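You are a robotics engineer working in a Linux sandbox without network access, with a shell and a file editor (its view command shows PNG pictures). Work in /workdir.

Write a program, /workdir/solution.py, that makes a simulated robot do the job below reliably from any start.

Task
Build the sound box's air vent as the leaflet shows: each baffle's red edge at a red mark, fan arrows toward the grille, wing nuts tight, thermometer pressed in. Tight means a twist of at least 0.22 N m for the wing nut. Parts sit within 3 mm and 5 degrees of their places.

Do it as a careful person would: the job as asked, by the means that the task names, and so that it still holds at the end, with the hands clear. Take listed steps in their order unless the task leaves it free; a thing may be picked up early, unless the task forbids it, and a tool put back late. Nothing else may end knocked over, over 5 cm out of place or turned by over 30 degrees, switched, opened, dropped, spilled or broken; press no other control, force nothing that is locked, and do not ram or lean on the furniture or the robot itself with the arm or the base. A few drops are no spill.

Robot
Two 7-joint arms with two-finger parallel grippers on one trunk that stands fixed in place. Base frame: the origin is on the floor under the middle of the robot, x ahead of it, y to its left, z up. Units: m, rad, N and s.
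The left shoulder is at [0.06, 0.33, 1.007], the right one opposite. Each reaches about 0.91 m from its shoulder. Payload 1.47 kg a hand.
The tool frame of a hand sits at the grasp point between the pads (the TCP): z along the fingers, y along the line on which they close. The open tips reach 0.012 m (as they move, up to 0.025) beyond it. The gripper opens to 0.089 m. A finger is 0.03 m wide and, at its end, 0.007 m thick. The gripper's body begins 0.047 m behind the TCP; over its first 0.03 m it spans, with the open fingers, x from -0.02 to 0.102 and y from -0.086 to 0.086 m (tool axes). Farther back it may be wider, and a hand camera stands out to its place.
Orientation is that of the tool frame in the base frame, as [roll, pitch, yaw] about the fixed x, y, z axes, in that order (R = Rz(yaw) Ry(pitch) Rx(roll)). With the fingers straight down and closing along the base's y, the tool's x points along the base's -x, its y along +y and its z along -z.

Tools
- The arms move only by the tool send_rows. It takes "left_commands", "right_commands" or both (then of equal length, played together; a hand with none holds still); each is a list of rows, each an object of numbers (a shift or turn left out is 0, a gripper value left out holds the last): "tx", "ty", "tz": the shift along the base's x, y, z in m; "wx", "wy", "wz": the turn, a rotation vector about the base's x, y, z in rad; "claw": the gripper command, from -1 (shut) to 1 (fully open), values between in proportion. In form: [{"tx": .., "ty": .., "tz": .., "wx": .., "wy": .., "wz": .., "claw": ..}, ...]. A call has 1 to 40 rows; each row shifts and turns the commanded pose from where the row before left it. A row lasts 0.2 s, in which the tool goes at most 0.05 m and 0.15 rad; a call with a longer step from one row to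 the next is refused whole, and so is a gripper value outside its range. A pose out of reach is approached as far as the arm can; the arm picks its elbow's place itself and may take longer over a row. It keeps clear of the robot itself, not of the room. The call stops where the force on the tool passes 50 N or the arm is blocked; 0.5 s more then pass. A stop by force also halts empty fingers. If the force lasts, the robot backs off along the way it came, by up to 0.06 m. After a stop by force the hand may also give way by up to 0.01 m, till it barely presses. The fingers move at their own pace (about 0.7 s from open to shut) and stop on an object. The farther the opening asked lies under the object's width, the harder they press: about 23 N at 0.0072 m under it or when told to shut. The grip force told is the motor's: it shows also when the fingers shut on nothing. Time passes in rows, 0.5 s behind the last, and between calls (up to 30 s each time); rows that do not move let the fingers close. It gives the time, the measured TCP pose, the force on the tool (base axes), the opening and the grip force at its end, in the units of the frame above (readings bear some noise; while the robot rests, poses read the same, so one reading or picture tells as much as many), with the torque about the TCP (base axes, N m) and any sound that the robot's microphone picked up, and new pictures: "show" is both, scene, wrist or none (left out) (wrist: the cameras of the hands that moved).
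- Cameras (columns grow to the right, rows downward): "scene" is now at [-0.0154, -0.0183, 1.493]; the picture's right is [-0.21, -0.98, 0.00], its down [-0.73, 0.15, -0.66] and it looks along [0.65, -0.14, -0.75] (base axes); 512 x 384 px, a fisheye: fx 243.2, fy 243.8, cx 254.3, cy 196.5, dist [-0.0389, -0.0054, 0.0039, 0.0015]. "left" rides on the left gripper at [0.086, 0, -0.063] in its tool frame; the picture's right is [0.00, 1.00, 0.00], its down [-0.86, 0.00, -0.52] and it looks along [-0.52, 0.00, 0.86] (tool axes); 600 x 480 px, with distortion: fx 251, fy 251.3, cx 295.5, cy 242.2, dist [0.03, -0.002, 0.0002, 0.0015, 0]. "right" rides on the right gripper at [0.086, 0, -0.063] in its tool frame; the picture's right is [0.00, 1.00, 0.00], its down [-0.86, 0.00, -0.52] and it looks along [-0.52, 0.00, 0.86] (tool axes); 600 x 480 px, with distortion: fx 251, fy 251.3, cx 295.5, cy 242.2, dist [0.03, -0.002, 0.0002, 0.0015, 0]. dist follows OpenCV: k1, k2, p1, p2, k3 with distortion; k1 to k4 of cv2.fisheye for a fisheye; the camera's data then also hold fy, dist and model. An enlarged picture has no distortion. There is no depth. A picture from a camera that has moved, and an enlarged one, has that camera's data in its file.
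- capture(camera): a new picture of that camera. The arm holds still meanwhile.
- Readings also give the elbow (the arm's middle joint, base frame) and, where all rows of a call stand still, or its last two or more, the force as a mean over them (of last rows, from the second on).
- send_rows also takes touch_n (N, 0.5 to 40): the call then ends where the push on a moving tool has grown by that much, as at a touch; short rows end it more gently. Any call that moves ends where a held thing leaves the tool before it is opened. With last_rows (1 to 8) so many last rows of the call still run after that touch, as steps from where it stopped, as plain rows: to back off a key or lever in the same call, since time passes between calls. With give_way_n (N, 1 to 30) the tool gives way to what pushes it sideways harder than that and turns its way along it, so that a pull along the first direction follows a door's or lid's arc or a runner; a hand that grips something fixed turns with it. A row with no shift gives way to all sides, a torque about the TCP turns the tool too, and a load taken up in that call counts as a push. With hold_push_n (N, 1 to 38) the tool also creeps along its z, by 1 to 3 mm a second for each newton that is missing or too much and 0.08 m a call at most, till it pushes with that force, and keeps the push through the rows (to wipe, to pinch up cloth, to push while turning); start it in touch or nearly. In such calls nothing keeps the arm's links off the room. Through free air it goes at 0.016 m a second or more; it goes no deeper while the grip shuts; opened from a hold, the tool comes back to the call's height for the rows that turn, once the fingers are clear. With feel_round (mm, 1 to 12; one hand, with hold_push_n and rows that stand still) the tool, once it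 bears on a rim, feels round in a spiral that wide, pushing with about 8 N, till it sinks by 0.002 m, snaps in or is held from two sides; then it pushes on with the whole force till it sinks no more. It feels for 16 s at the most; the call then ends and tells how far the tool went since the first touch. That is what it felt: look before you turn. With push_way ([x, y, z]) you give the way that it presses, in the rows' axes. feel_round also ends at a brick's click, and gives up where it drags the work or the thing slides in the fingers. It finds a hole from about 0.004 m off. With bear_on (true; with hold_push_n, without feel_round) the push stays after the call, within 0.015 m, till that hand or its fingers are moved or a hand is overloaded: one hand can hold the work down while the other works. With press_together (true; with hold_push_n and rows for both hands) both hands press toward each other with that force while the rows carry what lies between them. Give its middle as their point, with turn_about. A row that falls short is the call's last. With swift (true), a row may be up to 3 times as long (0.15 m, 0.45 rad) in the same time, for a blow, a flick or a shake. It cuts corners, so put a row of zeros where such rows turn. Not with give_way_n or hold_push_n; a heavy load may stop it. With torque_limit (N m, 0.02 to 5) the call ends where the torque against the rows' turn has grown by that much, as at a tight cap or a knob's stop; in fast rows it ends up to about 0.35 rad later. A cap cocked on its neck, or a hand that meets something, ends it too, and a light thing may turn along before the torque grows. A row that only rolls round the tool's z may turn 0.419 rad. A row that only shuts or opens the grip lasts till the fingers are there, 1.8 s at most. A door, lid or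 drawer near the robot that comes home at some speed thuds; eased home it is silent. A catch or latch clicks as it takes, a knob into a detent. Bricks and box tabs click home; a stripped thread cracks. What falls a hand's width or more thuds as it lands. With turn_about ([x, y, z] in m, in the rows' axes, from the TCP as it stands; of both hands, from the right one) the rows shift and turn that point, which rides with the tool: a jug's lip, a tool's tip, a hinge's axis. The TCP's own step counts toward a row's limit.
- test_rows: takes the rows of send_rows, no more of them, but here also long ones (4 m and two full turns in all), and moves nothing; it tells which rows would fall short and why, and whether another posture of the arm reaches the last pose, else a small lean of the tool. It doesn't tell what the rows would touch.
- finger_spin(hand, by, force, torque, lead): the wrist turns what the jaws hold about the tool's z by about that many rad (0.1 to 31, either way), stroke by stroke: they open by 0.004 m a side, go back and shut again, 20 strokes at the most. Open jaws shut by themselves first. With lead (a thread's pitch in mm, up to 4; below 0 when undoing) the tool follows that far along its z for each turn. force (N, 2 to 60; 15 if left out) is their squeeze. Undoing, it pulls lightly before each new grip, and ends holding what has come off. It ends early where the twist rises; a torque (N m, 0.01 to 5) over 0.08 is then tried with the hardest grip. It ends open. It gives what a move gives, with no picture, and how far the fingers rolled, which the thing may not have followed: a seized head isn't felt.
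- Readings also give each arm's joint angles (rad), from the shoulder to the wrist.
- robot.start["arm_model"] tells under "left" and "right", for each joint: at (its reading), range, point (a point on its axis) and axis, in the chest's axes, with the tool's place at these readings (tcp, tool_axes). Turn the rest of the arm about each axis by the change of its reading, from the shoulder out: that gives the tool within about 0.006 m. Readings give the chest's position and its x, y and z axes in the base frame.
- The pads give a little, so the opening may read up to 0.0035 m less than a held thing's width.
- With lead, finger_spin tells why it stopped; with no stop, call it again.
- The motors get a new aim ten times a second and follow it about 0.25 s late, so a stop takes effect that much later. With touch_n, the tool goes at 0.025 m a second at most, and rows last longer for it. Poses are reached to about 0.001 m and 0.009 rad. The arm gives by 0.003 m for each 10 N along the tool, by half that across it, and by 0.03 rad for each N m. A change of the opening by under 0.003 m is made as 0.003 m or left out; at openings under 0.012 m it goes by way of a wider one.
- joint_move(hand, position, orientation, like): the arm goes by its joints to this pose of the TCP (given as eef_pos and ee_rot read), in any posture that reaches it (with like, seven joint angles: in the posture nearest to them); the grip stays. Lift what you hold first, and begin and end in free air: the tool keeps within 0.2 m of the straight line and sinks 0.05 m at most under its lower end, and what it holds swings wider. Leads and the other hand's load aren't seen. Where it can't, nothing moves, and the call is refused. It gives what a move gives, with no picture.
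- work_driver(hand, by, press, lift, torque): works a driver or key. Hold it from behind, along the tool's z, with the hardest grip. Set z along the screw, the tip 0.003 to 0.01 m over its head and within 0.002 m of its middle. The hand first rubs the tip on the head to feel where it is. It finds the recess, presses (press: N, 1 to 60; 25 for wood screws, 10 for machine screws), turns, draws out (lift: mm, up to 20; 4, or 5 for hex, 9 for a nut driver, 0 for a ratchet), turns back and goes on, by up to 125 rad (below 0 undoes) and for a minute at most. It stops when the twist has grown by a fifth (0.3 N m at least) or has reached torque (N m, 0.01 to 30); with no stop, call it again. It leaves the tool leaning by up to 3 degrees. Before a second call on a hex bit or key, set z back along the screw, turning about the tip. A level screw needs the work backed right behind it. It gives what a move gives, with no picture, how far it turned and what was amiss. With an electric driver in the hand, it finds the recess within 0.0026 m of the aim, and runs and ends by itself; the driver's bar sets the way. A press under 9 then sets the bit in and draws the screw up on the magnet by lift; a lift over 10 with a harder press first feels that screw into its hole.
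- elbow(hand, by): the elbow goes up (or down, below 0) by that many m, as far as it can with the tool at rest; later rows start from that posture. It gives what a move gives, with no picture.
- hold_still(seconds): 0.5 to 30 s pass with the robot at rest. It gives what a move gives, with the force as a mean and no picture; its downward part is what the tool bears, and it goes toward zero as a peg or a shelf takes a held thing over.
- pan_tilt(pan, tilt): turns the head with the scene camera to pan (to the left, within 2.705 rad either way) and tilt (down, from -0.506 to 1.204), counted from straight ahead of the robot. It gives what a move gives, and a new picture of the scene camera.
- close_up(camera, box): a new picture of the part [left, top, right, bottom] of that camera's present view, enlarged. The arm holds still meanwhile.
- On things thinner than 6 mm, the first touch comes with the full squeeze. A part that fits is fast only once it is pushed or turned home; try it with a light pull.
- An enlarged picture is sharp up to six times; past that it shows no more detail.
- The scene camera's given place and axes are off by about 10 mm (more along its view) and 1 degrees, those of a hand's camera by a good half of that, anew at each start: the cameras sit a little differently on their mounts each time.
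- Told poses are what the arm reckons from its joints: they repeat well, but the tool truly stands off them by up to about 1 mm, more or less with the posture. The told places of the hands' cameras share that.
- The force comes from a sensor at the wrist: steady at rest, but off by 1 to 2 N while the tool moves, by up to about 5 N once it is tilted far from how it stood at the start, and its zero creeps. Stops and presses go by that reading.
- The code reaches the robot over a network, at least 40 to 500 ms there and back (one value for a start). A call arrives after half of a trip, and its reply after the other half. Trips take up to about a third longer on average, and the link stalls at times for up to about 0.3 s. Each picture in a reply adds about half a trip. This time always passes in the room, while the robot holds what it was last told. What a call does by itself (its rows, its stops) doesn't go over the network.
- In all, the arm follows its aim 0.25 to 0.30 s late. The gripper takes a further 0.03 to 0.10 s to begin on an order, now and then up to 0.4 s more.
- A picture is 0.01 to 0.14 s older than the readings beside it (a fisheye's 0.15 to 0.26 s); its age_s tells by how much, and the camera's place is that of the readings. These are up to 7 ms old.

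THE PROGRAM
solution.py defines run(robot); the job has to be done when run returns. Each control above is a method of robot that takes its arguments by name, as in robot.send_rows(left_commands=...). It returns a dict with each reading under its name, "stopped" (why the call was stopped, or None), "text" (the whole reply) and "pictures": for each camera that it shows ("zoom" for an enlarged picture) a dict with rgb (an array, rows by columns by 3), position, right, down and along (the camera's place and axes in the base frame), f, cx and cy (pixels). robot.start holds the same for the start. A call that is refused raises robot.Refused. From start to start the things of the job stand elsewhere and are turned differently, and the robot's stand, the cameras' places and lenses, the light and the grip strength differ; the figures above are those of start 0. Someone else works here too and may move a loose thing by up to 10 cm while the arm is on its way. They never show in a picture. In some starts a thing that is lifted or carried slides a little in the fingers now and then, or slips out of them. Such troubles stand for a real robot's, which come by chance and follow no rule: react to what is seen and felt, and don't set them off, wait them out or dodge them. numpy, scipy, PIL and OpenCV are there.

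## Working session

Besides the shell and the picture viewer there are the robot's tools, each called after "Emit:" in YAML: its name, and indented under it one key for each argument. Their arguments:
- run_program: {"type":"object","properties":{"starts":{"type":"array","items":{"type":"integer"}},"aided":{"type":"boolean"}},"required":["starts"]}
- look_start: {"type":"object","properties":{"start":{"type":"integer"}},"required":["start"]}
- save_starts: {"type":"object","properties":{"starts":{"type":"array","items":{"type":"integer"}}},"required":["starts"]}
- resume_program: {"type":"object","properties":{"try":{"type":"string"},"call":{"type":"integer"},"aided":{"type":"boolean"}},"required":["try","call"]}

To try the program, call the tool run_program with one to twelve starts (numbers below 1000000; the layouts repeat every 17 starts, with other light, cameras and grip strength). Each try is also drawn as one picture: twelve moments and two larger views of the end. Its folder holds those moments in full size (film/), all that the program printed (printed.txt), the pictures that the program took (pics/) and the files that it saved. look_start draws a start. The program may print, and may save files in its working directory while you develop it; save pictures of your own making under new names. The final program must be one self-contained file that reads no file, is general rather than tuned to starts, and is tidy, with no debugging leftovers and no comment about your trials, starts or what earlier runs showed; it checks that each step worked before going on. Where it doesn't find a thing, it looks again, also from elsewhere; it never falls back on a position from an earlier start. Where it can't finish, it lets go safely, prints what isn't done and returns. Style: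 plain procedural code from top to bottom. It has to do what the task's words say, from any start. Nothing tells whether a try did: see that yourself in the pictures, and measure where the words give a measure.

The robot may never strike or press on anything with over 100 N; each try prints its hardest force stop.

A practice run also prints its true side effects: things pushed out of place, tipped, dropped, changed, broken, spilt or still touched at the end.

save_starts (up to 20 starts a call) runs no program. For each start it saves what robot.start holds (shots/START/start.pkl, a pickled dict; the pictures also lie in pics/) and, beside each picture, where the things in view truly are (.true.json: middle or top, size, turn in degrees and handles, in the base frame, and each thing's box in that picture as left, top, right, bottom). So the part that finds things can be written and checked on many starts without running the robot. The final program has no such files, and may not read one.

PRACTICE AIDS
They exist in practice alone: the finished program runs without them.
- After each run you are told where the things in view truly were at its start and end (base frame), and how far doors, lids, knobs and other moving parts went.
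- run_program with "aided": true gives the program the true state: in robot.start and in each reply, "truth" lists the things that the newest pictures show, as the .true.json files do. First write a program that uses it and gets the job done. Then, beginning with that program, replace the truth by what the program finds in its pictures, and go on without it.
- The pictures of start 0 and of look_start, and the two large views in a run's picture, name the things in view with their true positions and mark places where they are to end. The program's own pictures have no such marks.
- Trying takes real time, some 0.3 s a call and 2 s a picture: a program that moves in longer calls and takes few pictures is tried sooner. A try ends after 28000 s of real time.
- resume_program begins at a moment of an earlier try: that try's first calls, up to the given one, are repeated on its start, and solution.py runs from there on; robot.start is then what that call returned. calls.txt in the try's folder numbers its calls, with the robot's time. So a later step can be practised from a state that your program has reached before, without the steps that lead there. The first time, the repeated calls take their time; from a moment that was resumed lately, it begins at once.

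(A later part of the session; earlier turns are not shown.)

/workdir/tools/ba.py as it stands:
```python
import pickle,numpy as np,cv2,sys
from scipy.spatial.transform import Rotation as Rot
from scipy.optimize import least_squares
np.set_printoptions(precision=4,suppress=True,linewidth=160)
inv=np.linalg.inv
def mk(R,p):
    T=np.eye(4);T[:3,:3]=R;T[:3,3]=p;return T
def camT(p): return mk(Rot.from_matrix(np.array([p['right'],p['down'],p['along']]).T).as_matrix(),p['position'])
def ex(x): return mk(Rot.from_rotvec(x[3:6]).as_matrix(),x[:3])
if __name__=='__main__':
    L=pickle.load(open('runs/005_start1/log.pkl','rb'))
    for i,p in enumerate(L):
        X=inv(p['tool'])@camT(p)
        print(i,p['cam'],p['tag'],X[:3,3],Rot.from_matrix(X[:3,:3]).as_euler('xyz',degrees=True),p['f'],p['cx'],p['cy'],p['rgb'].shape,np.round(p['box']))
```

```bash
cd /workdir && cat dev/p1_arm.py
```

```text
"""Builds the sound box's air vent as its leaflet shows."""
import itertools

import cv2
import numpy as np
from scipy.spatial.transform import Rotation

MM = 0.001
TABLE = 0.73
UP = np.array([0.0, 0.0, 1.0])
HANDS = ("right", "left")
OTHER = {"left": "right", "right": "left"}
SIDE = {"left": 1.0, "right": -1.0}

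NOW = {}      # the robot and its newest readings
MOUNT = {}    # camera -> its pose on what carries it
PLACE = {}    # thing -> its pose in the base frame
HELD = {}     # hand -> (thing, its pose in the tool frame)


class Trouble(Exception):
    """A step did not work."""


# ---------------------------------------------------------------- poses

def unit(v):
    v = np.asarray(v, float)
    return v / np.maximum(np.linalg.norm(v, axis=-1, keepdims=True), 1e-12)


def shift(x=0.0, y=0.0, z=0.0):
    """Pure shifts as 4x4 poses; arrays give stacks of poses."""
    p = np.stack(np.broadcast_arrays(x, y, z), -1)
    T = np.tile(np.eye(4), p.shape[:-1] + (1, 1))
    T[..., :3, 3] = p
    return T


def turn(axis, degrees):
    """Pure turns about "x", "y" or "z" as 4x4 poses."""
    a = np.radians(degrees)
    i, j = {"x": (1, 2), "y": (2, 0), "z": (0, 1)}[axis]
    T = np.tile(np.eye(4), np.shape(a) + (1, 1))
    T[..., i, i] = T[..., j, j] = np.cos(a)
    T[..., j, i] = np.sin(a)
    T[..., i, j] = -np.sin(a)
    return T


def inverse(T):
    out = np.zeros_like(T)
    out[..., :3, :3] = np.swapaxes(T[..., :3, :3], -1, -2)
    out[..., :3, 3:] = -out[..., :3, :3] @ T[..., :3, 3:]
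    out[..., 3, 3] = 1.0
    return out


def carry(T, points):
    """Points (n, 3) taken through one pose or a stack of poses."""
    return points @ np.swapaxes(T[..., :3, :3], -1, -2) + T[..., None, :3, 3]


def combine(*stacks):
    """All products of one pose out of each stack."""
    out = np.eye(4)[None]
    for stack in stacks:
        out = (out[:, None] @ np.reshape(stack, (1, -1, 4, 4))).reshape(-1, 4, 4)
    return out


def nudge(T, step):
    """T shifted by step[:3] and turned about its own origin by the rotation vector step[3:]."""
    step = np.asarray(step, float)
    out = np.tile(T, step.shape[:-1] + (1, 1))
    out[..., :3, :3] = Rotation.from_rotvec(step[..., 3:]).as_matrix() @ T[:3, :3]
    out[..., :3, 3] += step[..., :3]
    return out


def between(A, B):
    """The step that nudges A onto B."""
    return np.r_[B[:3, 3] - A[:3, 3], Rotation.from_matrix(B[:3, :3] @ A[:3, :3].T).as_rotvec()]


def apart(A, B, lever=0.05):
    """How far two poses differ, with their turn counted at the end of a lever."""
    step = between(A, B)
    return np.linalg.norm(step[:3]) + lever * np.linalg.norm(step[3:])


def heading(v):
    return np.degrees(np.arctan2(v[1], v[0]))


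# ---------------------------------------------------------------- the robot's calls

def call(control, **arguments):
    reply = getattr(NOW["robot"], control)(**arguments)
    NOW.update(reply)
    return reply


def tool(hand):
    T = shift(*NOW[hand + "_eef_pos"])
    T[:3, :3] = Rotation.from_euler("xyz", NOW[hand + "_ee_rot"]).as_matrix()
    return T


def joints(hand):
    return np.array(NOW[hand + "_joint angles"], float)


def opening(hand):
    return NOW[hand + "_grip_width"]


def force(hand):
    return np.array(NOW[hand + "_contact_force"], float)


def rest():
    call("hold_still", seconds=0.5)


def send(hand, rows, **options):
    return call("send_rows", **{hand + "_commands": rows}, **options)


def rows_for(step, stride=0.03, swing=0.12):
    count = int(max(1, np.ceil(np.linalg.norm(step[:3]) / stride), np.ceil(np.linalg.norm(step[3:]) / swing)))
    count = min(count, 38)
    return [dict(zip(("tx", "ty", "tz", "wx", "wy", "wz"), (np.asarray(step) / count).tolist()))] * count


def glide(hand, goal, stride=0.03, **options):
    """Goes straight to a pose. Tells whether nothing stopped the hand."""
    return not send(hand, rows_for(between(tool(hand), goal), stride) + [{"tx": 0.0}], **options)["stopped"]


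def settle(hand, goal, lever=0.1):
    """Goes to a pose in free air and takes out what the arm fell short by."""
    for _ in range(4):
        if apart(tool(hand), goal, lever) < 0.6 * MM:
            break
        if not glide(hand, goal):
            raise Trouble("the %s hand was stopped: %s" % (hand, NOW["stopped"]))
    if apart(tool(hand), goal, lever) > 3 * MM:
        raise Trouble("the %s hand does not reach its pose" % hand)


def jaws(hand, width):
    send(hand, [{"claw": float(np.clip(width / 0.0444 - 1.0, -1.0, 1.0))}])


# ---------------------------------------------------------------- the arms' kinematics

UPPER_ARM = np.array([0.0525, 0.0, 0.293])
FOREARM = np.array([-0.0775, 0.0, 0.3425])
WRIST_TO_TOOL = np.array([-0.076, 0.0, 0.2468])
JOINT_LOW = np.array([-3.054, -2.024, -3.054, -0.052, -3.054, -1.658, -3.054])
JOINT_HIGH = np.array([3.054, 2.059, 3.054, 3.159, 3.054, 3.106, 3.054])
STRETCH = 0.646


def shoulder(hand):
    return np.array([0.06, 0.33 * SIDE[hand], 1.007])


def joint_signs(hand):
    return np.where(np.arange(7) % 2 == 0, -SIDE[hand], 1.0)


def forward(hand, q):
    """The tool's poses for postures (n, 7), and balls (centres, radii) that cover the arm."""
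    q = np.degrees(np.atleast_2d(q) * joint_signs(hand)).T
    upper = shift(*shoulder(hand)) @ turn("z", q[0]) @ turn("y", q[1]) @ turn("z", q[2])
    fore = upper @ shift(*UPPER_ARM) @ turn("y", q[3])
    wrist = fore @ shift(*FOREARM) @ turn("z", q[4]) @ turn("y", q[5])
    T = wrist @ shift(*WRIST_TO_TOOL) @ turn("z", q[6] + 180.0)
    centres = np.concatenate([
        carry(upper, np.array([[0, 0, 0.17], UPPER_ARM])),
        carry(fore, np.array([[-0.07, 0, 0.08], [-0.0775, 0, 0.16], [-0.0775, 0, 0.25], FOREARM])),
        carry(wrist, np.array([[-0.07, 0, 0.01], [-0.076, 0, 0.06]]))], 1)
    return T, centres, np.array([0.07, 0.085, 0.06, 0.055, 0.06, 0.07, 0.055, 0.048])


def stretch_needed(hand, T):
    """The least distance from shoulder to wrist with which tool poses can be taken."""
    axis = T[..., :3, 2]
    line = T[..., :3, 3] - WRIST_TO_TOOL[2] * axis - shoulder(hand)
    along = np.sum(line * axis, -1)
    across = np.linalg.norm(line - along[..., None] * axis, axis=-1)
    return np.hypot(along, across + WRIST_TO_TOOL[0])


def postures(hand, T):
    """All postures that give a tool pose, found for a fine series of last joint angles."""
    q7 = np.radians(np.arange(-168.0, 168.1, 2.0))
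    wrist = T @ turn("z", -180.0 - np.degrees(q7)) @ shift(*-WRIST_TO_TOOL)
    line = wrist[:, :3, 3] - shoulder(hand)
    span = np.linalg.norm(line, axis=1)
    a, b = np.linalg.norm(UPPER_ARM), np.linalg.norm(FOREARM)
    straight = np.arctan2(UPPER_ARM[0], UPPER_ARM[2]) - np.arctan2(FOREARM[0], FOREARM[2])
    q4 = straight + np.arccos(np.clip((span ** 2 - a * a - b * b) / (2 * a * b), -1, 1))
    unbend = turn("y", -np.degrees(q4))[:, :3, :3]
    local = unit(unbend @ UPPER_ARM + FOREARM)
    line = unit(line)
    hinge = wrist[:, :3, 1]
    lean = np.sum(hinge * line, 1)
    first = unit(hinge - lean[:, None] * line)
    share = -local[:, 2] * lean / np.sqrt(np.maximum(1 - lean ** 2, 1e-9))
    left_over = local[:, 0] ** 2 - share ** 2
    found = []
    for branch, flip in itertools.product((1, -1), (1, -1)):
        z = (local[:, 2:] * line + share[:, None] * first
             + branch * np.sqrt(np.maximum(left_over, 0))[:, None] * np.cross(line, first))
        x = (line - local[:, 2:] * z) / local[:, :1]
        fore = np.stack([x, np.cross(z, x), z], 2)
        U = fore @ unbend
        W = np.swapaxes(fore, 1, 2) @ wrist[:, :3, :3]
        q = np.stack([np.arctan2(flip * U[:, 1, 2], flip * U[:, 0, 2]), flip * np.arccos(np.clip(U[:, 2, 2], -1, 1)),
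                      np.arctan2(flip * U[:, 2, 1], -flip * U[:, 2, 0]), q4, np.arctan2(-W[:, 0, 1], W[:, 1, 1]),
                      np.arctan2(-W[:, 2, 0], W[:, 2, 2]), q7], 1) * joint_signs(hand)
        fine = (left_over > 0) & (span < STRETCH) & (span > 0.2) & (np.abs(q[:, 0]) < 2.0)
        found.append(q[fine & np.all((q > JOINT_LOW + 0.1) & (q < JOINT_HIGH - 0.1), 1)])
    return np.concatenate(found)


def strain(q):
    """How awkward postures are: twisted, or near the ends of the joints."""
    room = np.minimum(q - JOINT_LOW, JOINT_HIGH - q)
    return (0.5 * q[..., 2] ** 2 + 0.12 * q[..., 4] ** 2 + 4.0 * np.sum(np.maximum(0.5 - room, 0) ** 2, -1)
            + 2.0 * np.maximum(-0.8 - q[..., 5], 0))


def posture_for(hand, poses, near=None):
    """The easiest posture for the first pose from which the others are near, and its strain; else None."""
    q = postures(hand, poses[0])
    cost = strain(q)
    if near is not None:
        cost = cost + 0.1 * np.abs(q - near).sum(1)
    for T in poses[1:]:
        onward = postures(hand, T)
        if not len(q) or not len(onward):
            return None
        jump = np.abs(q[:, None] - onward[None]).max(2)
        cost = cost + np.where(jump < 0.9, jump + strain(onward), np.inf).min(1) / (len(poses) - 1)
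    order = np.argsort(cost)[:12]
    order = order[np.isfinite(cost[order])]
    if not len(order):
        return None
    _, centres, radii = forward(hand, q[order])
    order = order[clearance(centres, radii) > 0.01]
    return (q[order[0]], cost[order[0]]) if len(order) else None


# ---------------------------------------------------------------- keeping clear

def fingertip(width):
    """How far the fingers reach beyond the TCP at an opening."""
    return np.sqrt(0.05 ** 2 - (width / 2 - 0.0105) ** 2) - 0.025


def hand_balls(width):
    """Balls (centres, radii) in the tool frame that cover fingers, gripper and camera."""
    half, tip = width / 2 / MM, fingertip(width) / MM
    balls = [(94, 0, -79, 19), (70, 0, -98, 9), (50, 0, -111, 9), (-42, 0, -100, 27),
             (0, 0, -135, 44), (0, 0, -170, 50)]
    for s in (1, -1):
        balls += [(x, s * (half + 3.5), tip - z, 3.5) for x in (-11.5, -4, 4, 11.5) for z in (3.5, 11, 19, 27, 35)]
        balls += [(x, s * (half + 7), tip - z, 6) for x in (-4, 4) for z in (16, 28)]
        balls += [(x, s * (half + 9), tip - 44, 8) for x in (-7, 7)]
        balls += [(0, s * (half + 22), tip - 60, 13), (0, s * (0.75 * half + 41), -44 - 0.5 * half, 12)]
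        balls += [(0, s * y, z, r) for y, z, r in ((10, -45, 15), (11, -66, 24), (32, -66, 24), (22, -100, 32))]
    balls = np.array(balls) * MM
    return balls[:, :3], balls[:, 3]


def clearance(centres, radii, skip=()):
    """For each set of balls (k, n, 3): the least gap to the table and to the things on it."""
    gap = np.full(len(centres), 1.0) if "table" in skip else (centres[..., 2] - radii).min(1) - TABLE
    carried = [name for name, _ in HELD.values()]
    for name, T in PLACE.items():
        if name not in skip and name not in carried:
            gap = np.minimum(gap, gap_to(name, T, centres, radii))
    return gap


def gap_to(name, T, centres, radii):
    solids = shape(name)["solids"]
    local = (centres - T[:3, 3]) @ T[:3, :3]
    gap = box_distance(local, solids[:, 0].min(0), solids[:, 1].max(0)) - radii
    close = gap < 0.03
    if len(solids) > 1 and close.any():
        exact = box_distance(local[close][:, None], solids[:, 0], solids[:, 1]).min(1)
        gap[close] = exact - np.broadcast_to(radii, gap.shape)[close]
    return gap.min(1)


def box_distance(points, low, high):
    over = np.maximum(low - points, points - high)
    return np.linalg.norm(np.maximum(over, 0), axis=-1) + np.minimum(over.max(-1), 0)


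def arm_balls(hand, q):
    """Balls that cover arm, hand and load in each of the postures."""
    T, centres, radii = forward(hand, q)
    points, sizes = hand_balls(opening(hand))
    if hand in HELD:
        name, grip = HELD[hand]
        load = carry(grip, shape(name)["hull"])
        points, sizes = np.r_[points, load], np.r_[sizes, np.full(len(load), 2 * MM)]
    return np.concatenate([centres, carry(T, points)], 1), np.r_[radii, sizes]


def arms_gap(hand, q, other_q):
    centres, radii = arm_balls(hand, q)
    others, sizes = arm_balls(OTHER[hand], other_q)
    return np.array([(np.linalg.norm(c[:, None] - others[0], axis=2) - radii[:, None] - sizes).min() for c in centres])


def way_is_free(hand, start, end):
    """Whether the straight way in the joints keeps clear, or at least as clear as its ends."""
    count = int(np.abs(end - start).max() / 0.06) + 8
    q = np.linspace(start, end, count)
    gap = np.minimum(clearance(*arm_balls(hand, q)), arms_gap(hand, q, joints(OTHER[hand])))
    tcp = forward(hand, q)[0][:, :3, 3]
    wanted = np.minimum(gap[0] + 0.1 * np.linalg.norm(tcp - tcp[0], axis=1),
                        gap[-1] + 0.1 * np.linalg.norm(tcp - tcp[-1], axis=1))
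    return bool(np.all(gap > np.minimum(wanted - 3 * MM, 0.025)))


def swing(hand, end):
    """Follows the straight way in the joints, in pieces that bow only a little."""
    start = joints(hand)
    T = forward(hand, np.linspace(start, end, 13))[0]
    bow = T[:, :3, 3] - np.linspace(T[0, :3, 3], T[-1, :3, 3], 13)
    if np.linalg.norm(bow, axis=1).max() > 0.1 or bow[:, 2].min() < -0.03:
        swing(hand, (start + end) / 2)
        swing(hand, end)
        return
    try:
        reply = call("joint_move", hand=hand, position=T[-1, :3, 3].tolist(), like=end.tolist(),
                     orientation=Rotation.from_matrix(T[-1, :3, :3]).as_euler("xyz").tolist())
    except NOW["robot"].Refused as refusal:
        raise Trouble("the %s arm found no way: %s" % (hand, refusal))
    if reply["stopped"]:
        raise Trouble("the %s arm was stopped: %s" % (hand, reply["stopped"]))


def drawn_back(hand, q, height):
    """A posture like q with the tool higher up and, where need be, nearer to the shoulder."""
    T = forward(hand, q)[0][0]
    inward = unit((shoulder(hand) - T[:3, 3]) * [1, 1, 0])
    for back in (0.0, 0.02, 0.05, 0.1, 0.15):
        options = postures(hand, shift(*(height * UP + back * inward)) @ T)
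        if len(options):
            return options[np.argmin(np.abs(options - q).sum(1))]
    return q


def travel(hand, end):
    """Takes the arm to a posture through free air."""
    start = joints(hand)
    if np.abs(start - end).max() < 0.01:
        return
    for first, last in ((0, 0), (0.06, 0), (0, 0.06), (0.06, 0.06), (0.14, 0.14), (0.25, 0.25)):
        way = [start] + [drawn_back(hand, q, rise) for q, rise in ((start, first), (end, last)) if rise] + [end]
        if all(way_is_free(hand, a, b) for a, b in zip(way, way[1:])):
            for q in way[1:]:
                swing(hand, q)
            rest()
            return
    raise Trouble("no free way for the %s arm" % hand)


def pointing_down(yaw):
    """The tool pointing down, with its camera on the side that yaw names."""
    return turn("z", yaw) @ turn("x", 180.0)


def park(hand):
    """Takes the arm to its own side, out of the head camera's view and of the other arm's way."""
    q = postures(hand, shift(0.25, 0.63 * SIDE[hand], 1.08) @ pointing_down(58.0 * SIDE[hand]))
    travel(hand, q[np.argmin(strain(q))])
```

```bash
cd /workdir && cat dev/p2_shapes.py dev/p3_see.py dev/x3.py
```

```text
# ---------------------------------------------------------------- the things' shapes, in mm

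SLOTS = {"filter": -136, "fan": 108, "grille": 149}
RED_MARKS = ((-88, 1), (8, 1), (-40, -1), (56, -1))    # place along the duct and wall, in the leaflet's order
STUDS = (-187, 187)
THERMOMETER_HOLE = 80
PLATES = {"baffle": (18, 47), "filter": (14, 47), "grille": (6, 47), "fan": (25, 46)}    # thickness, half side
SHAPES = {}


def kind(name):
    return name.rstrip(" 0123456789")


def shape(name):
    """Solids, upright rods, edges (point, tangent, two normals) and patches (point, normal, area, colour)."""
    if kind(name) not in SHAPES:
        parts = {"solids": [], "screens": [], "rods": [], "edges": [], "patches": []}
        draw(kind(name), parts)
        made = {"solids": np.array(parts["solids"], float) * MM,
                "screens": np.array(parts["screens"], float).reshape(-1, 2, 3) * MM,
                "rods": np.array(parts["rods"], float).reshape(-1, 3) * MM,
                "edges": np.array(parts["edges"], float) * ([MM] * 3 + [1] * 9),
                "patches": np.array(parts["patches"], float) * ([MM] * 3 + [1] * 3 + [MM * MM, 1])}
        made["hull"] = np.concatenate([box_outline(low, high) for low, high in made["solids"]])
        made["middle"] = (made["hull"].min(0) + made["hull"].max(0)) / 2
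        made["radius"] = np.linalg.norm(made["hull"] - made["middle"], axis=1).max()
        SHAPES[kind(name)] = made
    return SHAPES[kind(name)]


def box_outline(low, high):
    return np.array(list(itertools.product(*[np.linspace(a, b, int((b - a) / 0.04) + 2) for a, b in zip(low, high)])))


def spread(low, high, pitch):
    count = max(1, int(round((high - low) / pitch)))
    return low + (np.arange(count) + 0.5) * (high - low) / count


def add_line(parts, a, b, normal, other=None, pitch=4.0, trim=0.5):
    a, b = np.array(a, float), np.array(b, float)
    for s in spread(trim, np.linalg.norm(b - a) - trim, pitch):
        parts["edges"].append(np.r_[a + s * unit(b - a), unit(b - a), normal, normal if other is None else other])


def add_ring(parts, x, z, radius, facing, rim, count=16):
    for a in spread(0, 2 * np.pi, 2 * np.pi / count):
        out, face = np.array([np.cos(a), np.sin(a), 0]), facing * UP
        parts["edges"].append(np.r_[[x, 0, z] + radius * out, np.cross(UP, out), face, out if rim else face])


def add_patch(parts, low, high, normal, colour, pitch=8.0):
    grid = list(itertools.product(*[spread(min(a, b), max(a, b), pitch) for a, b in zip(low, high)]))
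    area = np.prod([abs(b - a) for a, b in zip(low, high) if a != b]) / len(grid)
    parts["patches"] += [np.r_[p, normal, area, list(COLOURS).index(colour)] for p in grid]


def add_box(parts, low, high, colour=None, trim=3.0, pitch=4.0, solid=True):
    """A box that hides what is behind it; with a colour, its faces count too."""
    ends, axes = np.array([low, high], float), np.eye(3)
    parts["screens"].append(ends)
    if solid:
        parts["solids"].append(ends)
    for i, j, k in ((0, 1, 2), (1, 2, 0), (2, 0, 1)):
        length = ends[1, k] - ends[0, k]
        for s, t in itertools.product((0, 1), (0, 1)):
            a = ends[0].copy()
            a[i], a[j] = ends[s, i], ends[t, j]
            if length > 3 * trim:
                add_line(parts, a, a + length * axes[k], (2 * s - 1) * axes[i], (2 * t - 1) * axes[j], pitch, trim)
        for s in (0, 1) if colour else ():
            face = ends.copy()
            face[:, k] = ends[s, k]
            add_patch(parts, face[0], face[1], (2 * s - 1) * axes[k], colour, 2.5 * pitch)


def add_plate(parts, thick, half, colour, corner=3.0):
    """The rim of a square plate with round corners; x is its normal."""
    t, (X, Y, Z) = thick / 2, np.eye(3)
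    parts["screens"] += [[[-t, -a, -b], [t, a, b]] for a, b in ((half, half - corner), (half - corner, half))]
    for out, along in ((Y, Z), (Z, -Y), (-Y, -Z), (-Z, Y)):
        a, b = half * (out - along), half * (out + along)
        add_patch(parts, a - t * X, b + t * X, out, colour, 4.0 + thick / 8)
        for s in (1, -1):
            add_line(parts, a + s * t * X, b + s * t * X, out, s * X, 3.0, corner + 1)
        for angle in spread(0, np.pi / 2, np.pi / 8):
            n = [np.cos(angle + d) * out + np.sin(angle + d) * along for d in (0, -np.pi / 16, np.pi / 16)]
            p = (half - corner) * (out + along) + corner * n[0]
            add_line(parts, p - t * X, p + t * X, 0.5 * n[1], 0.5 * n[2], (thick - 2) / 5, 1.0)


def add_frame(parts, x, half, window, colour, filling):
    """Both faces of a square frame."""
    X = np.eye(3)[0]
    for s, e in itertools.product((1, -1), (1, -1)):
        add_patch(parts, [s * x, -half, e * window], [s * x, half, e * half], s * X, colour)
        add_patch(parts, [s * x, e * window, -window], [s * x, e * half, window], s * X, colour)
        if filling:
            add_patch(parts, [s * x, 0, -window], [s * x, e * window, window], s * X, filling, 12.0)
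            add_line(parts, [s * x, -window, e * window], [s * x, window, e * window], s * X)
            add_line(parts, [s * x, e * window, -window], [s * x, e * window, window], s * X)


def add_rod(parts, low, high, radius, colour):
    parts["rods"].append([low, high, radius])
    parts["solids"].append([[-radius, -radius, low], [radius, radius, high]])
    for a, z in itertools.product(spread(0, 2 * np.pi, np.pi / 6), spread(low, high, 5.0)) if colour else ():
        out = np.array([np.cos(a), np.sin(a), 0])
        area = radius * np.pi / 6 * (high - low) / len(spread(low, high, 5.0))
        parts["patches"].append(np.r_[radius * out + z * UP, out, area, list(COLOURS).index(colour)])


def draw(what, parts):
    """The duct's x points to its outlet and its y to its near wall; a baffle's y to its red edge."""
    X, Y, Z = np.eye(3)
    if what == "duct":
        parts["solids"].append([[-197, -57, 0], [197, 57, 9]])
        for s in (1, -1):
            wall, bar = sorted((48 * s, 57 * s)), sorted((177 * s, 197 * s))
            blocks = [[[-197, wall[0], 0], [197, wall[1], 105]], [[bar[0], -48, 93], [bar[1], 48, 105]]]
            parts["screens"] += blocks
            parts["solids"] += blocks + [[[187 * s - 3, -3, 105], [187 * s + 3, 3, 120]],
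                                         [[-150, 45 * s - 3, 9], [159, 45 * s + 3, 103]]]
            add_line(parts, [-197, 57 * s, 105], [197, 57 * s, 105], Z, pitch=6)
            add_line(parts, [-177, 48 * s, 105], [177, 48 * s, 105], Z, pitch=8)
            add_line(parts, [197 * s, -57, 105], [197 * s, 57, 105], Z)
            add_line(parts, [177 * s, -48, 105], [177 * s, 48, 105], Z, pitch=6)
            add_patch(parts, [-197, 57 * s, 0], [197, 57 * s, 105], s * Y, "wood", 18)
        add_patch(parts, [-197, -57, 105], [197, 57, 105], Z, "wood", 16)
        for x, s in RED_MARKS:
            for _ in range(8):
                add_patch(parts, [x - 10, 48 * s, 105], [x + 10, 57 * s, 105], Z, "red")
            for e in (10, -10):
                add_line(parts, [x + e, 48 * s, 105], [x + e, 57 * s, 105], Z, pitch=1.2, trim=1)
    elif what == "lid":
        add_box(parts, [-35, -8, 9], [35, 8, 33], trim=99)
        add_box(parts, [-197, -57, 0], [197, 57, 9], trim=999)
        add_patch(parts, [-197, -57, 9], [197, 57, 9], Z, "wood", 12)
        for s in (1, -1):
            add_line(parts, [-197, 57 * s, 9], [197, 57 * s, 9], Z, pitch=5, trim=3)
            add_line(parts, [197 * s, -57, 9], [197 * s, 57, 9], Z, trim=3)
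            add_ring(parts, 187 * s, 9, 3.65, 1, False)
        add_ring(parts, THERMOMETER_HOLE, 9, 5.15, 1, False, 24)
    elif what == "baffle":
        parts["solids"] += [[[-3, -47, -47], [3, 47, 47]], [[-9, -39.5, -43], [9, 5.5, 43]]]
        add_plate(parts, 6, 47, "wood")
        parts["patches"] = [np.r_[p[:7], list(COLOURS).index("red")] if abs(p[2]) > 46.9 and 8.5 < p[1] < 43.8 else p
                            for p in parts["patches"]]
        parts["screens"].append([[-9, -39.5, -43], [9, 5.5, 43]])
        for s, e in itertools.product((1, -1), (1, -1)):
            add_patch(parts, [9 * s, -39.5, 0], [9 * s, 5.5, 43 * e], s * X, "black", 11)
            add_patch(parts, [3 * s, -39.5, 43 * e], [9 * s, 5.5, 43 * e], e * Z, "black")
            add_patch(parts, [3 * s, 8.5, 38 * e], [3 * s, 43.8, 47 * e], s * X, "red")
            add_line(parts, [3 * s, 8.5, 38 * e], [3 * s, 38.5, 38 * e], s * X)
            y = 26.15 + 17.65 * s
            add_line(parts, [-3, y, 47 * e], [3, y, 47 * e], e * Z, pitch=0.8, trim=1)
    elif what in ("filter", "grille"):
        t = PLATES[what][0] / 2
        colour, filling = ("white", "blue") if what == "filter" else ("green", None)
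        parts["solids"].append([[-t, -47, -47], [t, 47, 47]])
        add_plate(parts, 2 * t, 47, colour)
        add_frame(parts, t, 47, 38, colour, filling)
    elif what == "fan":
        parts["solids"].append([[-12.5, -46, -46], [12.5, 46, 46]])
        add_plate(parts, 25, 46, "black", 4.0)
        add_frame(parts, 12.5, 46, 30, "black", None)
    elif what == "wing nut":
        add_rod(parts, 0, 10, 6.0, None)
        parts["solids"] = [[[-7, -7, 0], [7, 7, 10]], [[-19, -1.5, 6], [19, 1.5, 19]]]
        add_ring(parts, 0, 10, 6.0, 1, False, 24)
        add_ring(parts, 0, 10, 3.25, 1, False)
        for a in spread(0, 2 * np.pi, np.pi / 6):
            x, y = 4.6 * np.cos(a), 4.6 * np.sin(a)
            add_patch(parts, [x - 1.3, y - 1.3, 10], [x + 1.3, y + 1.3, 10], Z, "steel")
        for s, e in itertools.product((1, -1), (1.5, -1.5)):
            add_line(parts, [6.5 * s, e, 11.5], [11.5 * s, e, 18.3], unit([-s, 0, 0.75]), pitch=1.5)
            add_line(parts, [12 * s, e, 19], [17.5 * s, e, 18.7], Z, pitch=0.7)
            add_patch(parts, [11 * s, 0, 19], [18 * s, e, 19], Z, "steel", 2.0)
    elif what == "thermometer":
        add_rod(parts, -6, 6, 21.0, "steel")
        add_rod(parts, -10, -6, 9.5, "black")
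        add_rod(parts, -16, -10, 5.2, "black")
        add_rod(parts, -69, -18, 1.75, "steel")
        add_ring(parts, 0, 5.6, 20.8, 1, True, 40)
        add_ring(parts, 0, -5.6, 20.8, -1, True, 40)
        for x, y, s in itertools.product(spread(-21, 21, 5), spread(-21, 21, 5), (1, -1)):
            colour = "black" if s < 0 and np.hypot(x, y) < 9.5 else "steel"
            if np.hypot(x, y) < 20.5:
                add_patch(parts, [x - 2.6, y - 2.6, 6 * s], [x + 2.6, y + 2.6, 6 * s], s * Z, colour)
    elif what == "rack":
        add_box(parts, [-100, -60, 0], [100, 60, 22], "brown", 5)
    elif what == "nut holder":
        add_box(parts, [-90, -30, 0], [90, 30, 60], "brown", 5)
    elif what == "leaflet":
        add_box(parts, [-210, -148, -20], [210, 148, 0], trim=999)
        add_patch(parts, [-210, -148, 0], [210, 148, 0], Z, "white", 16)


# ---------------------------------------------------------------- pictures

COLOURS = {"table": 0, "wood": 0, "red": 0, "orange": 0, "green": 0, "brown": 0, "white": 0, "black": 0, "blue": 0, "steel": 0}


def told_pose(picture):
    T = shift(*picture["position"])
    T[:3, :3] = Rotation.from_matrix(np.array([picture["right"], picture["down"], picture["along"]]).T).as_matrix()
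    return T


def eye(view):
    return view["carrier"] @ MOUNT[view["camera"]]


def project(view, points):
    local = carry(inverse(eye(view)), points)
    return view["f"] * local[..., :2] / np.maximum(local[..., 2:], 1e-3) + [view["cx"], view["cy"]]


def hand_view(hand, points):
    """An enlarged picture, by a hand's camera, of the space that the points take up."""
    lens = NOW["robot"].start["pictures"][hand]
    size = np.array(lens["rgb"].shape[1::-1])
    spots = np.clip(project(dict(lens, camera=hand, carrier=tool(hand)), points), 0, size)
    half = np.minimum(np.maximum(np.ptp(spots, axis=0) / 2, 40), size / 2)
    middle = np.clip((spots.min(0) + spots.max(0)) / 2, half, size - half)
    reply = call("close_up", camera=hand, box=[int(v) for v in np.r_[middle - half, middle + half]])
    return dict(reply["pictures"]["zoom"], camera=hand, carrier=tool(hand), opening=opening(hand))


def head_view():
    """The whole work place in one sharp picture, put together from enlarged ones."""
    lens = call("pan_tilt", pan=-0.12, tilt=0.85)["pictures"]["scene"]
    f, cx, cy = 900.0, 850.0, 400.0
    rgb = np.zeros((1020, 1700, 3), np.uint8)
    for row, column in itertools.product((0, 1), (0, -1, 1)):
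        angles = np.array([0.48 * column - 0.25, 0.42 * row - 0.40, 0.48 * column + 0.25, 0.42 * row + 0.08])
        box = lens["f"] * angles + [lens["cx"], lens["cy"]] * 2
        piece = call("close_up", camera="scene", box=[int(v) for v in box])["pictures"]["zoom"]
        k = f / piece["f"]
        onto = np.array([[k, 0, cx - k * piece["cx"]], [0, k, cy - k * piece["cy"]]])
        covered = cv2.warpAffine(np.ones(piece["rgb"].shape[:2], np.float32), onto, rgb.shape[1::-1]) > 0.999
        laid = cv2.warpAffine(piece["rgb"], onto, rgb.shape[1::-1])
        filled = rgb.any(2)
        both = covered & filled
        exposure = np.median((rgb[both] + 0.5) / (laid[both] + 0.5), 0) if both.any() else 1.0
        rgb[covered & ~filled] = np.clip(laid[covered & ~filled] * exposure, 1, 255)
    return {"rgb": rgb, "f": f, "cx": cx, "cy": cy, "camera": "scene", "carrier": told_pose(piece)}


def around(name, margin, T=None):
    """The corners of a thing's bounding box, grown by a margin."""
    hull = shape(name)["hull"]
    corners = np.array(list(itertools.product(*zip(hull.min(0) - margin, hull.max(0) + margin))))
    return carry(PLACE[name] if T is None else T, corners)


def middle_of(name):
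    return carry(PLACE[name], shape(name)["middle"][None])[0]


def aim_camera(hand, target, distance, side=0.0, lean=0.0, skip=()):
    """Takes the hand to where its camera looks down on a point, with the camera near one side of the hand."""
    outward = heading(target - shoulder(hand))
    options = list(itertools.product((0, -40, 40, -80, 80), (0, 12, 24, 36, 48), (0, -25, 25, -60, 60), (1, 1.2, 1.5)))
    options.sort(key=lambda o: abs(o[0]) / 4 + abs(o[1] - lean) + abs(o[2]) + 60 * o[3])
    for bearing, slant, roll, scale in options:
        T = (shift(*target) @ turn("z", outward + bearing) @ turn("y", -slant)
             @ pointing_down(side + roll - bearing - 90) @ shift(z=-distance * scale) @ turn("x", -12.0)
             @ inverse(MOUNT[hand]))
        found = posture_for(hand, [T], joints(hand)) if stretch_needed(hand, T) < STRETCH - 0.01 else None
        if found and strain(found[0]) < 1.2 and clearance(*arm_balls(hand, found[0]))[0] > 0.04:
            try:
                return travel(hand, found[0])
            except Trouble:
                continue
    raise Trouble("the %s hand finds no place to look from" % hand)


import pickle,os
def run(robot):
    NOW.update(robot.start,robot=robot);LOG=[]
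    MOUNT['scene']=np.eye(4)
    for h in HANDS: MOUNT[h]=inverse(tool(h))@told_pose(robot.start['pictures'][h])
    for h in HANDS: park(h)
    tr={}
    def note():
        for t in NOW.get('truth') or []: tr[(t['name'],tuple(t['centre']))]=t
    note()
    call("pan_tilt", pan=-0.12, tilt=0.85);note()
    call('close_up',camera='scene',box=[200,100,310,170]);note()
    LOG.append(dict(head_view(),tag='head'));note()
    def get(n): return [t for t in tr.values() if t['name']==n]
    d=get('plywood duct')[0];PLACE['duct']=shift(*d['centre'][:2],TABLE)@turn('z',d['yaw']%180)
    for d in get('leaflet'):
        PLACE['leaflet']=shift(*d['centre'])@turn('z',d['yaw']%180-180)@turn('x',63.)
    for h in HANDS:
        tg=carry(PLACE['duct'],np.array([[0.09*SIDE[h],0,0.105]]))[0]
        for side,lean in ((-140,36),(-50,0),(40,24),(130,12)):
            aim_camera(h,tg,0.27,side*SIDE[h],lean)
            LOG.append(dict(hand_view(h,tg+0.13*np.array([[1,0,0],[-1,0,0],[0,1,0],[0,-1,0]])),tag='cal'));note()
        for n,r in ((('duct lid',.2),('green grille',.1),('fan',.08),('dial thermometer',.07),('wing nut',.07)) if h=='right' else (('baffle board',.1),)):
            tg=np.array(get(n)[0]['centre']);aim_camera(h,tg,0.26,0,0)
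            LOG.append(dict(hand_view(h,tg+r*np.array([[1,0,0],[-1,0,0],[0,1,0],[0,-1,0]])),tag=n));note()
        park(h)
    pickle.dump(dict(views=LOG,truth=list(tr.values()),mount=MOUNT),open('log.pkl','wb'))
    print('.'*1500)
```

```bash
cd /workdir && cat tools/ba3.py tools/mont.py tools/t2.py tools/survey.py; ls pics start0/pics runs/007_start17
```

```text
import sys;sys.path.insert(0,'tools')
from ba import *
L=pickle.load(open('runs/005_start1/log.pkl','rb'))
XN=mk(Rot.from_euler('xyz',[-31.14,0,90],degrees=True).as_matrix(),[0.0862,0,-0.0629])
def seg(a,b,n):
    a=np.array(a,float);b=np.array(b,float);s=(np.arange(n)+.5)/n*0.9+0.05
    return np.c_[a+s[:,None]*(b-a),np.tile((b-a)/np.linalg.norm(b-a),(n,1))]
def circ(c,r,n=12):
    a=np.arange(n)*2*np.pi/n
    return np.c_[c[0]+r*np.cos(a),c[1]+r*np.sin(a),c[2]+0*a,-np.sin(a),np.cos(a),0*a]
names='H win bar m0 m1 m2 m3 ml sx sr lt hx hr tx tr hl hw'.split()
d0=np.array([105,48,177,-88,-40,8,56,10,124,2.2,9,187,3.7,80,5,35,8.5])
def duct(d):
    H,win,bar,m0,m1,m2,m3,ml,sx,sr=d[:10];E=[]
    for s in (1,-1):
        E+=[seg([-197,57*s,H],[197,57*s,H],60),seg([-170,win*s,H],[170,win*s,H],40),seg([197*s,-57,H],[197*s,57,H],20),seg([bar*s,-45,H],[bar*s,45,H],12),circ([187*s,0,sx],sr,8)]
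    for m,s in ((m0,1),(m1,-1),(m2,1),(m3,-1)):
        for e in (1,-1): E.append(seg([m+e*ml,49*s,H],[m+e*ml,56*s,H],4))
    return np.vstack(E)
def lid(d):
    lt,hx,hr,tx,tr,hl,hw=d[10:];E=[circ([tx,0,lt],tr)]
    for s in (1,-1):
        E+=[seg([-197,57*s,lt],[197,57*s,lt],60),seg([197*s,-57,lt],[197*s,57,lt],20),circ([hx*s,0,lt],hr),seg([-hl,hw*s,33],[hl,hw*s,33],10),seg([hl*s,-hw*.6,33],[hl*s,hw*.6,33],5)]
    return np.vstack(E)
V=[(i,0) for i in (0,1,2,3,4,5,6,7,8,26,27,28)]+[(i,1) for i in (9,10,11,12,6,28)]
def cam(x,i,variant):
    p=L[i];o=0 if p['cam']=='right' else 6
    return (camT(p) if variant==0 else p['tool']@XN)@ex(x[o:o+6])
def frames(x): return [mk(Rot.from_euler('z',x[14+3*k]).as_matrix(),[x[12+3*k],x[13+3*k],0.73+x[19]]) for k in (0,1)]
def proj(x,variant):
    d=x[20:];M=[duct(d),lid(d)];F=frames(x);out=[]
    for i,k in V:
        p=L[i];T=inv(cam(x,i,variant))@F[k]
        def pr(P):
            c=P*1e-3@T[:3,:3].T+T[:3,3];return c[:,:2]/c[:,2:]*p['f']*(1+x[18])+[p['cx'],p['cy']]
        u=pr(M[k][:,:3]);t=pr(M[k][:,:3]+M[k][:,3:]*.1)-u;t/=np.linalg.norm(t,axis=1)[:,None]
        out.append((u,t))
    return out
IM={i:cv2.GaussianBlur(L[i]['rgb'].astype('f4'),(0,0),0.8) for i,k in V}
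def solve(variant):
  x=np.r_[np.zeros(12),0.581,-0.095,np.radians(93),0.352,-0.094,np.radians(89),0,0,d0]
  for it,R in enumerate((22,16,12,8,5,3,3,2.5)):
    obs=[]
    for (i,k),(u,t) in zip(V,proj(x,variant)):
        n=t[:,::-1]*[1,-1];s=np.arange(-R,R+.01,.25)
        G=u[:,None]+s[None,:,None]*n[:,None]
        pf=sum(cv2.remap(IM[i],*(G+o*t[:,None]).astype('f4').transpose(2,0,1),cv2.INTER_CUBIC) for o in (-1.5,0,1.5))/3
        g=np.linalg.norm(pf[:,4:]-pf[:,:-4],axis=2);s=s[2:-2];j=g.argmax(1)
        ok=(g.max(1)>8)&(j>0)&(j<len(s)-1)&(u[:,0]>R+3)&(u[:,0]<596-R)&(u[:,1]>R+3)&(u[:,1]<475-R)
        obs.append((ok,n,u+n*s[j][:,None]))
    def res(x):
        r=[((u-q)*n).sum(1)[ok] for (u,t),(ok,n,q) in zip(proj(x,variant),obs)]
        res.r=r
        w=30 if it<4 else .1
        return np.r_[np.concatenate(r),(x[20:]-d0)*w,x[18]*1e5,x[19]*1e5]
    x=least_squares(res,x,loss='cauchy',f_scale=max(R/8,.5),x_scale='jac',max_nfev=15).x
  print('variant',variant,'med res',np.round([np.median(abs(r)) for r in res.r],2))
  print(x[:6],x[6:12],x[12:20]);print(dict(zip(names,np.round(x[20:],2).tolist())))
  return x
if __name__=='__main__':
  for v in (0,1): x=solve(v)
  pickle.dump(([cam(x,i,1) for i in range(len(L))],frames(x)),open('tools/cams5.pkl','wb'))
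import sys,cv2,numpy as np
# usage: mont.py out cols size files...
out,cols,size=sys.argv[1],int(sys.argv[2]),int(sys.argv[3])
ims=[]
for f in sys.argv[4:]:
    im=cv2.imread(f); s=size/max(im.shape[:2]); im=cv2.resize(im,None,fx=s,fy=s,interpolation=cv2.INTER_CUBIC if s>1 else cv2.INTER_AREA)
    cv2.putText(im,f.split('/')[-1][:-4],(3,14),0,0.5,(0,255,255),1)
    ims.append(im)
H=max(i.shape[0] for i in ims);W=max(i.shape[1] for i in ims)
rows=(len(ims)+cols-1)//cols
M=np.zeros((rows*H,cols*W,3),np.uint8)
for k,i in enumerate(ims): M[k//cols*H:k//cols*H+i.shape[0],k%cols*W:k%cols*W+i.shape[1]]=i
cv2.imwrite(out,M)
import pickle,cv2,numpy as np,glob
sm=[]
for f in sorted(glob.glob('runs/007*/log.pkl')):
    V=pickle.load(open(f,'rb'))['views']
    a=cv2.resize(V[0]['rgb'][100:800,250:1450,::-1],(480,280),interpolation=cv2.INTER_AREA);cv2.putText(a,f[9:16],(3,14),0,.5,(0,255,255))
    sm.append(a)
    o=[]
    for i in (0,1,6,7,8,9,10,14):
        im=np.log(V[i]['rgb'].reshape(-1,3)+4.);m=(im[:,2]-im[:,0]>0.15)&(im[:,1]-im[:,0]<0.35);c=np.median(im[m],0);o.append('%.2f %.2f %3d'%(c[0]-c[1],c[2]-c[1],np.exp(c[1])))
    print(f[9:16],' | '.join(o))
cv2.imwrite('pics/m.png',np.vstack([np.hstack(sm[i:i+4]) for i in (0,4,8)]))
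import json,pickle,numpy as np,cv2
ims=[]
for s in range(17):
    d=pickle.load(open(f'shots/{s}/start.pkl','rb'))
    T={}
    for c in ['scene','right','left']:
        for t in json.load(open(f'shots/{s}/pics/000_{c}.true.json'))['things']:
            T[(t['name'],tuple(t['centre']))]=t
    print('---',s,d['left_eef_pos'],d['right_eef_pos'],d['head pan, tilt'], d['chest position'])
    for k,t in sorted(T.items()):
        print('  ',t['name'],t['centre'],t['size'],t['yaw'],t['tilt'],t['foot_top_z'],{a:b for a,b in t.items() if a not in('name','centre','size','yaw','tilt','foot_top_z','box')})
    im=d['pictures']['scene']['rgb'][:,:,::-1].copy()
    cv2.putText(im,str(s),(5,25),0,1,(0,255,255),2)
    ims.append(im)
ims.append(ims[0]*0)
for k in range(3):
    cv2.imwrite(f'pics/survey{k}.png',np.vstack([np.hstack(ims[k*6+i*3:k*6+i*3+3]) for i in range(2)]))
pics:
m.png
m2.png
m3.png
survey0.png
survey1.png
survey2.png

runs/007_start17:
calls.txt
film
film.png
log.pkl
pics
printed.txt
solution.py

start0/pics:
000_left.json
000_left.png
000_right.json
000_right.png
000_scene.json
000_scene.png
```

View /workdir/start0/pics/000_scene.png

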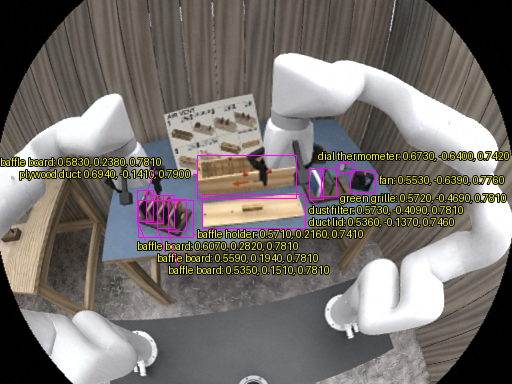

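```bash
cd /workdir && cat > tools/t2.py <<'E'
import pickle,cv2,numpy as np,glob
sm=[]
for f in sorted(glob.glob('runs/007*/log.pkl'))[:6]:
    V=pickle.load(open(f,'rb'))['views']
    a=cv2.resize(V[0]['rgb'][100:800,250:1450,::-1],(780,455),interpolation=cv2.INTER_AREA);cv2.putText(a,f[9:16],(3,14),0,.5,(0,255,255))
    sm.append(a)
cv2.imwrite('pics/m.png',np.vstack([np.hstack(sm[i:i+2]) for i in (0,2,4)]))
E
python tools/t2.py; python tools/survey.py | head -40
```

```text
--- 0 [0.4215, 0.1911, 1.0447] [0.3516, -0.1725, 1.0955] [-0.208, 0.845] [-0.0, -0.0001, 1.007]
   baffle board [0.535, 0.151, 0.781] [0.018, 0.094, 0.094] -119.0 0 [0.734, 0.828] {}
   baffle board [0.559, 0.194, 0.781] [0.018, 0.094, 0.094] -119.0 0 [0.734, 0.828] {}
   baffle board [0.583, 0.238, 0.781] [0.018, 0.094, 0.094] -119.0 0 [0.734, 0.828] {}
   baffle board [0.607, 0.282, 0.781] [0.018, 0.094, 0.094] -119.0 0 [0.734, 0.828] {}
   baffle holder [0.571, 0.216, 0.741] [0.2, 0.12, 0.022] -119.0 0 [0.73, 0.752] {}
   dial thermometer [0.673, -0.64, 0.742] [0.042, 0.042, 0.078] 171.0 73 [0.709, 0.775] {}
   duct lid [0.536, -0.137, 0.746] [0.394, 0.114, 0.033] -94.0 0 [0.73, 0.763] {}
   dust filter [0.573, -0.409, 0.781] [0.014, 0.094, 0.094] -91.0 0 [0.734, 0.828] {}
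   fan [0.553, -0.639, 0.776] [0.025, 0.092, 0.092] 155.0 0 [0.73, 0.822] {}
   green grille [0.572, -0.469, 0.781] [0.006, 0.094, 0.094] -91.0 0 [0.734, 0.828] {}
   plywood duct [0.694, -0.141, 0.79] [0.394, 0.114, 0.12] -92.0 0 [0.73, 0.85] {}
   wing nut [0.794, -0.401, 0.799] [0.038, 0.014, 0.019] -11.0 0 [0.79, 0.809] {}
--- 1 [0.4432, 0.1332, 1.0075] [0.4317, -0.1667, 1.0752] [-0.26, 0.979] [-0.0001, -0.0002, 1.007]
   baffle board [0.447, 0.319, 0.781] [0.018, 0.094, 0.094] -78.0 0 [0.734, 0.828] {}
   baffle board [0.458, 0.271, 0.781] [0.018, 0.094, 0.094] -78.0 0 [0.734, 0.828] {}
   baffle board [0.468, 0.222, 0.781] [0.018, 0.094, 0.094] -78.0 0 [0.734, 0.828] {}
   baffle board [0.479, 0.173, 0.781] [0.018, 0.094, 0.094] -78.0 0 [0.734, 0.828] {}
   baffle holder [0.463, 0.246, 0.741] [0.2, 0.12, 0.022] -78.0 0 [0.73, 0.752] {}
   dial thermometer [0.525, -0.541, 0.742] [0.042, 0.042, 0.078] 26.0 73 [0.709, 0.775] {}
   duct lid [0.352, -0.094, 0.746] [0.394, 0.114, 0.033] -91.0 0 [0.73, 0.763] {}
   dust filter [0.407, -0.352, 0.781] [0.014, 0.094, 0.094] -89.0 0 [0.734, 0.828] {}
   fan [0.357, -0.592, 0.776] [0.025, 0.092, 0.092] 136.0 0 [0.73, 0.822] {}
   fan holder [0.408, -0.417, 0.741] [0.2, 0.12, 0.022] -89.0 0 [0.73, 0.752] {}
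   green grille [0.408, -0.412, 0.781] [0.006, 0.094, 0.094] -89.0 0 [0.734, 0.828] {}
   plywood duct [0.581, -0.095, 0.79] [0.394, 0.114, 0.12] -87.0 0 [0.73, 0.85] {}
   wing nut [0.624, -0.345, 0.799] [0.038, 0.014, 0.019] 8.0 0 [0.79, 0.809] {}
   wing nut [0.631, -0.399, 0.799] [0.038, 0.014, 0.019] 8.0 0 [0.79, 0.809] {}
   wing nut holder [0.632, -0.404, 0.762] [0.18, 0.06, 0.065] -82.0 0 [0.73, 0.795] {}
--- 2 [0.4298, 0.2478, 1.0143] [0.3804, -0.0923, 1.0688] [0.096, 0.92] [0.0002, 0.0001, 1.0071]
   baffle board [0.488, 0.253, 0.781] [0.018, 0.094, 0.094] -114.0 0 [0.734, 0.828] {}
   baffle board [0.508, 0.299, 0.781] [0.018, 0.094, 0.094] -114.0 0 [0.734, 0.828] {}
   baffle board [0.528, 0.344, 0.781] [0.018, 0.094, 0.094] -114.0 0 [0.734, 0.828] {}
   baffle board [0.548, 0.39, 0.781] [0.018, 0.094, 0.094] -114.0 0 [0.734, 0.828] {}
   baffle holder [0.518, 0.321, 0.741] [0.2, 0.12, 0.022] -114.0 0 [0.73, 0.752] {}
   dial thermometer [0.8, -0.312, 0.742] [0.042, 0.042, 0.078] 174.0 73 [0.709, 0.775] {}
   duct lid [0.435, -0.01, 0.746] [0.394, 0.114, 0.033] -90.0 0 [0.73, 0.763] {}
   dust filter [0.528, -0.326, 0.781] [0.014, 0.094, 0.094] -95.0 0 [0.734, 0.828] {}
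   fan [0.516, -0.45, 0.78] [0.025, 0.092, 0.092] 85.0 0 [0.734, 0.826] {}
   green grille [0.522, -0.385, 0.781] [0.006, 0.094, 0.094] -95.0 0 [0.734, 0.828] {}Traceback (most recent call last):
  File "/workdir/tools/survey.py", line 9, in <module>
    print('---',s,d['left_eef_pos'],d['right_eef_pos'],d['head pan, tilt'], d['chest position'])
    ~~~~~^^^^^^^^^^^^^^^^^^^^^^^^^^^^^^^^^^^^^^^^^^^^^^^^^^^^^^^^^^^^^^^^^^^^^^^^^^^^^^^^^^^^^^^
BrokenPipeError: [Errno 32] Broken pipe
```

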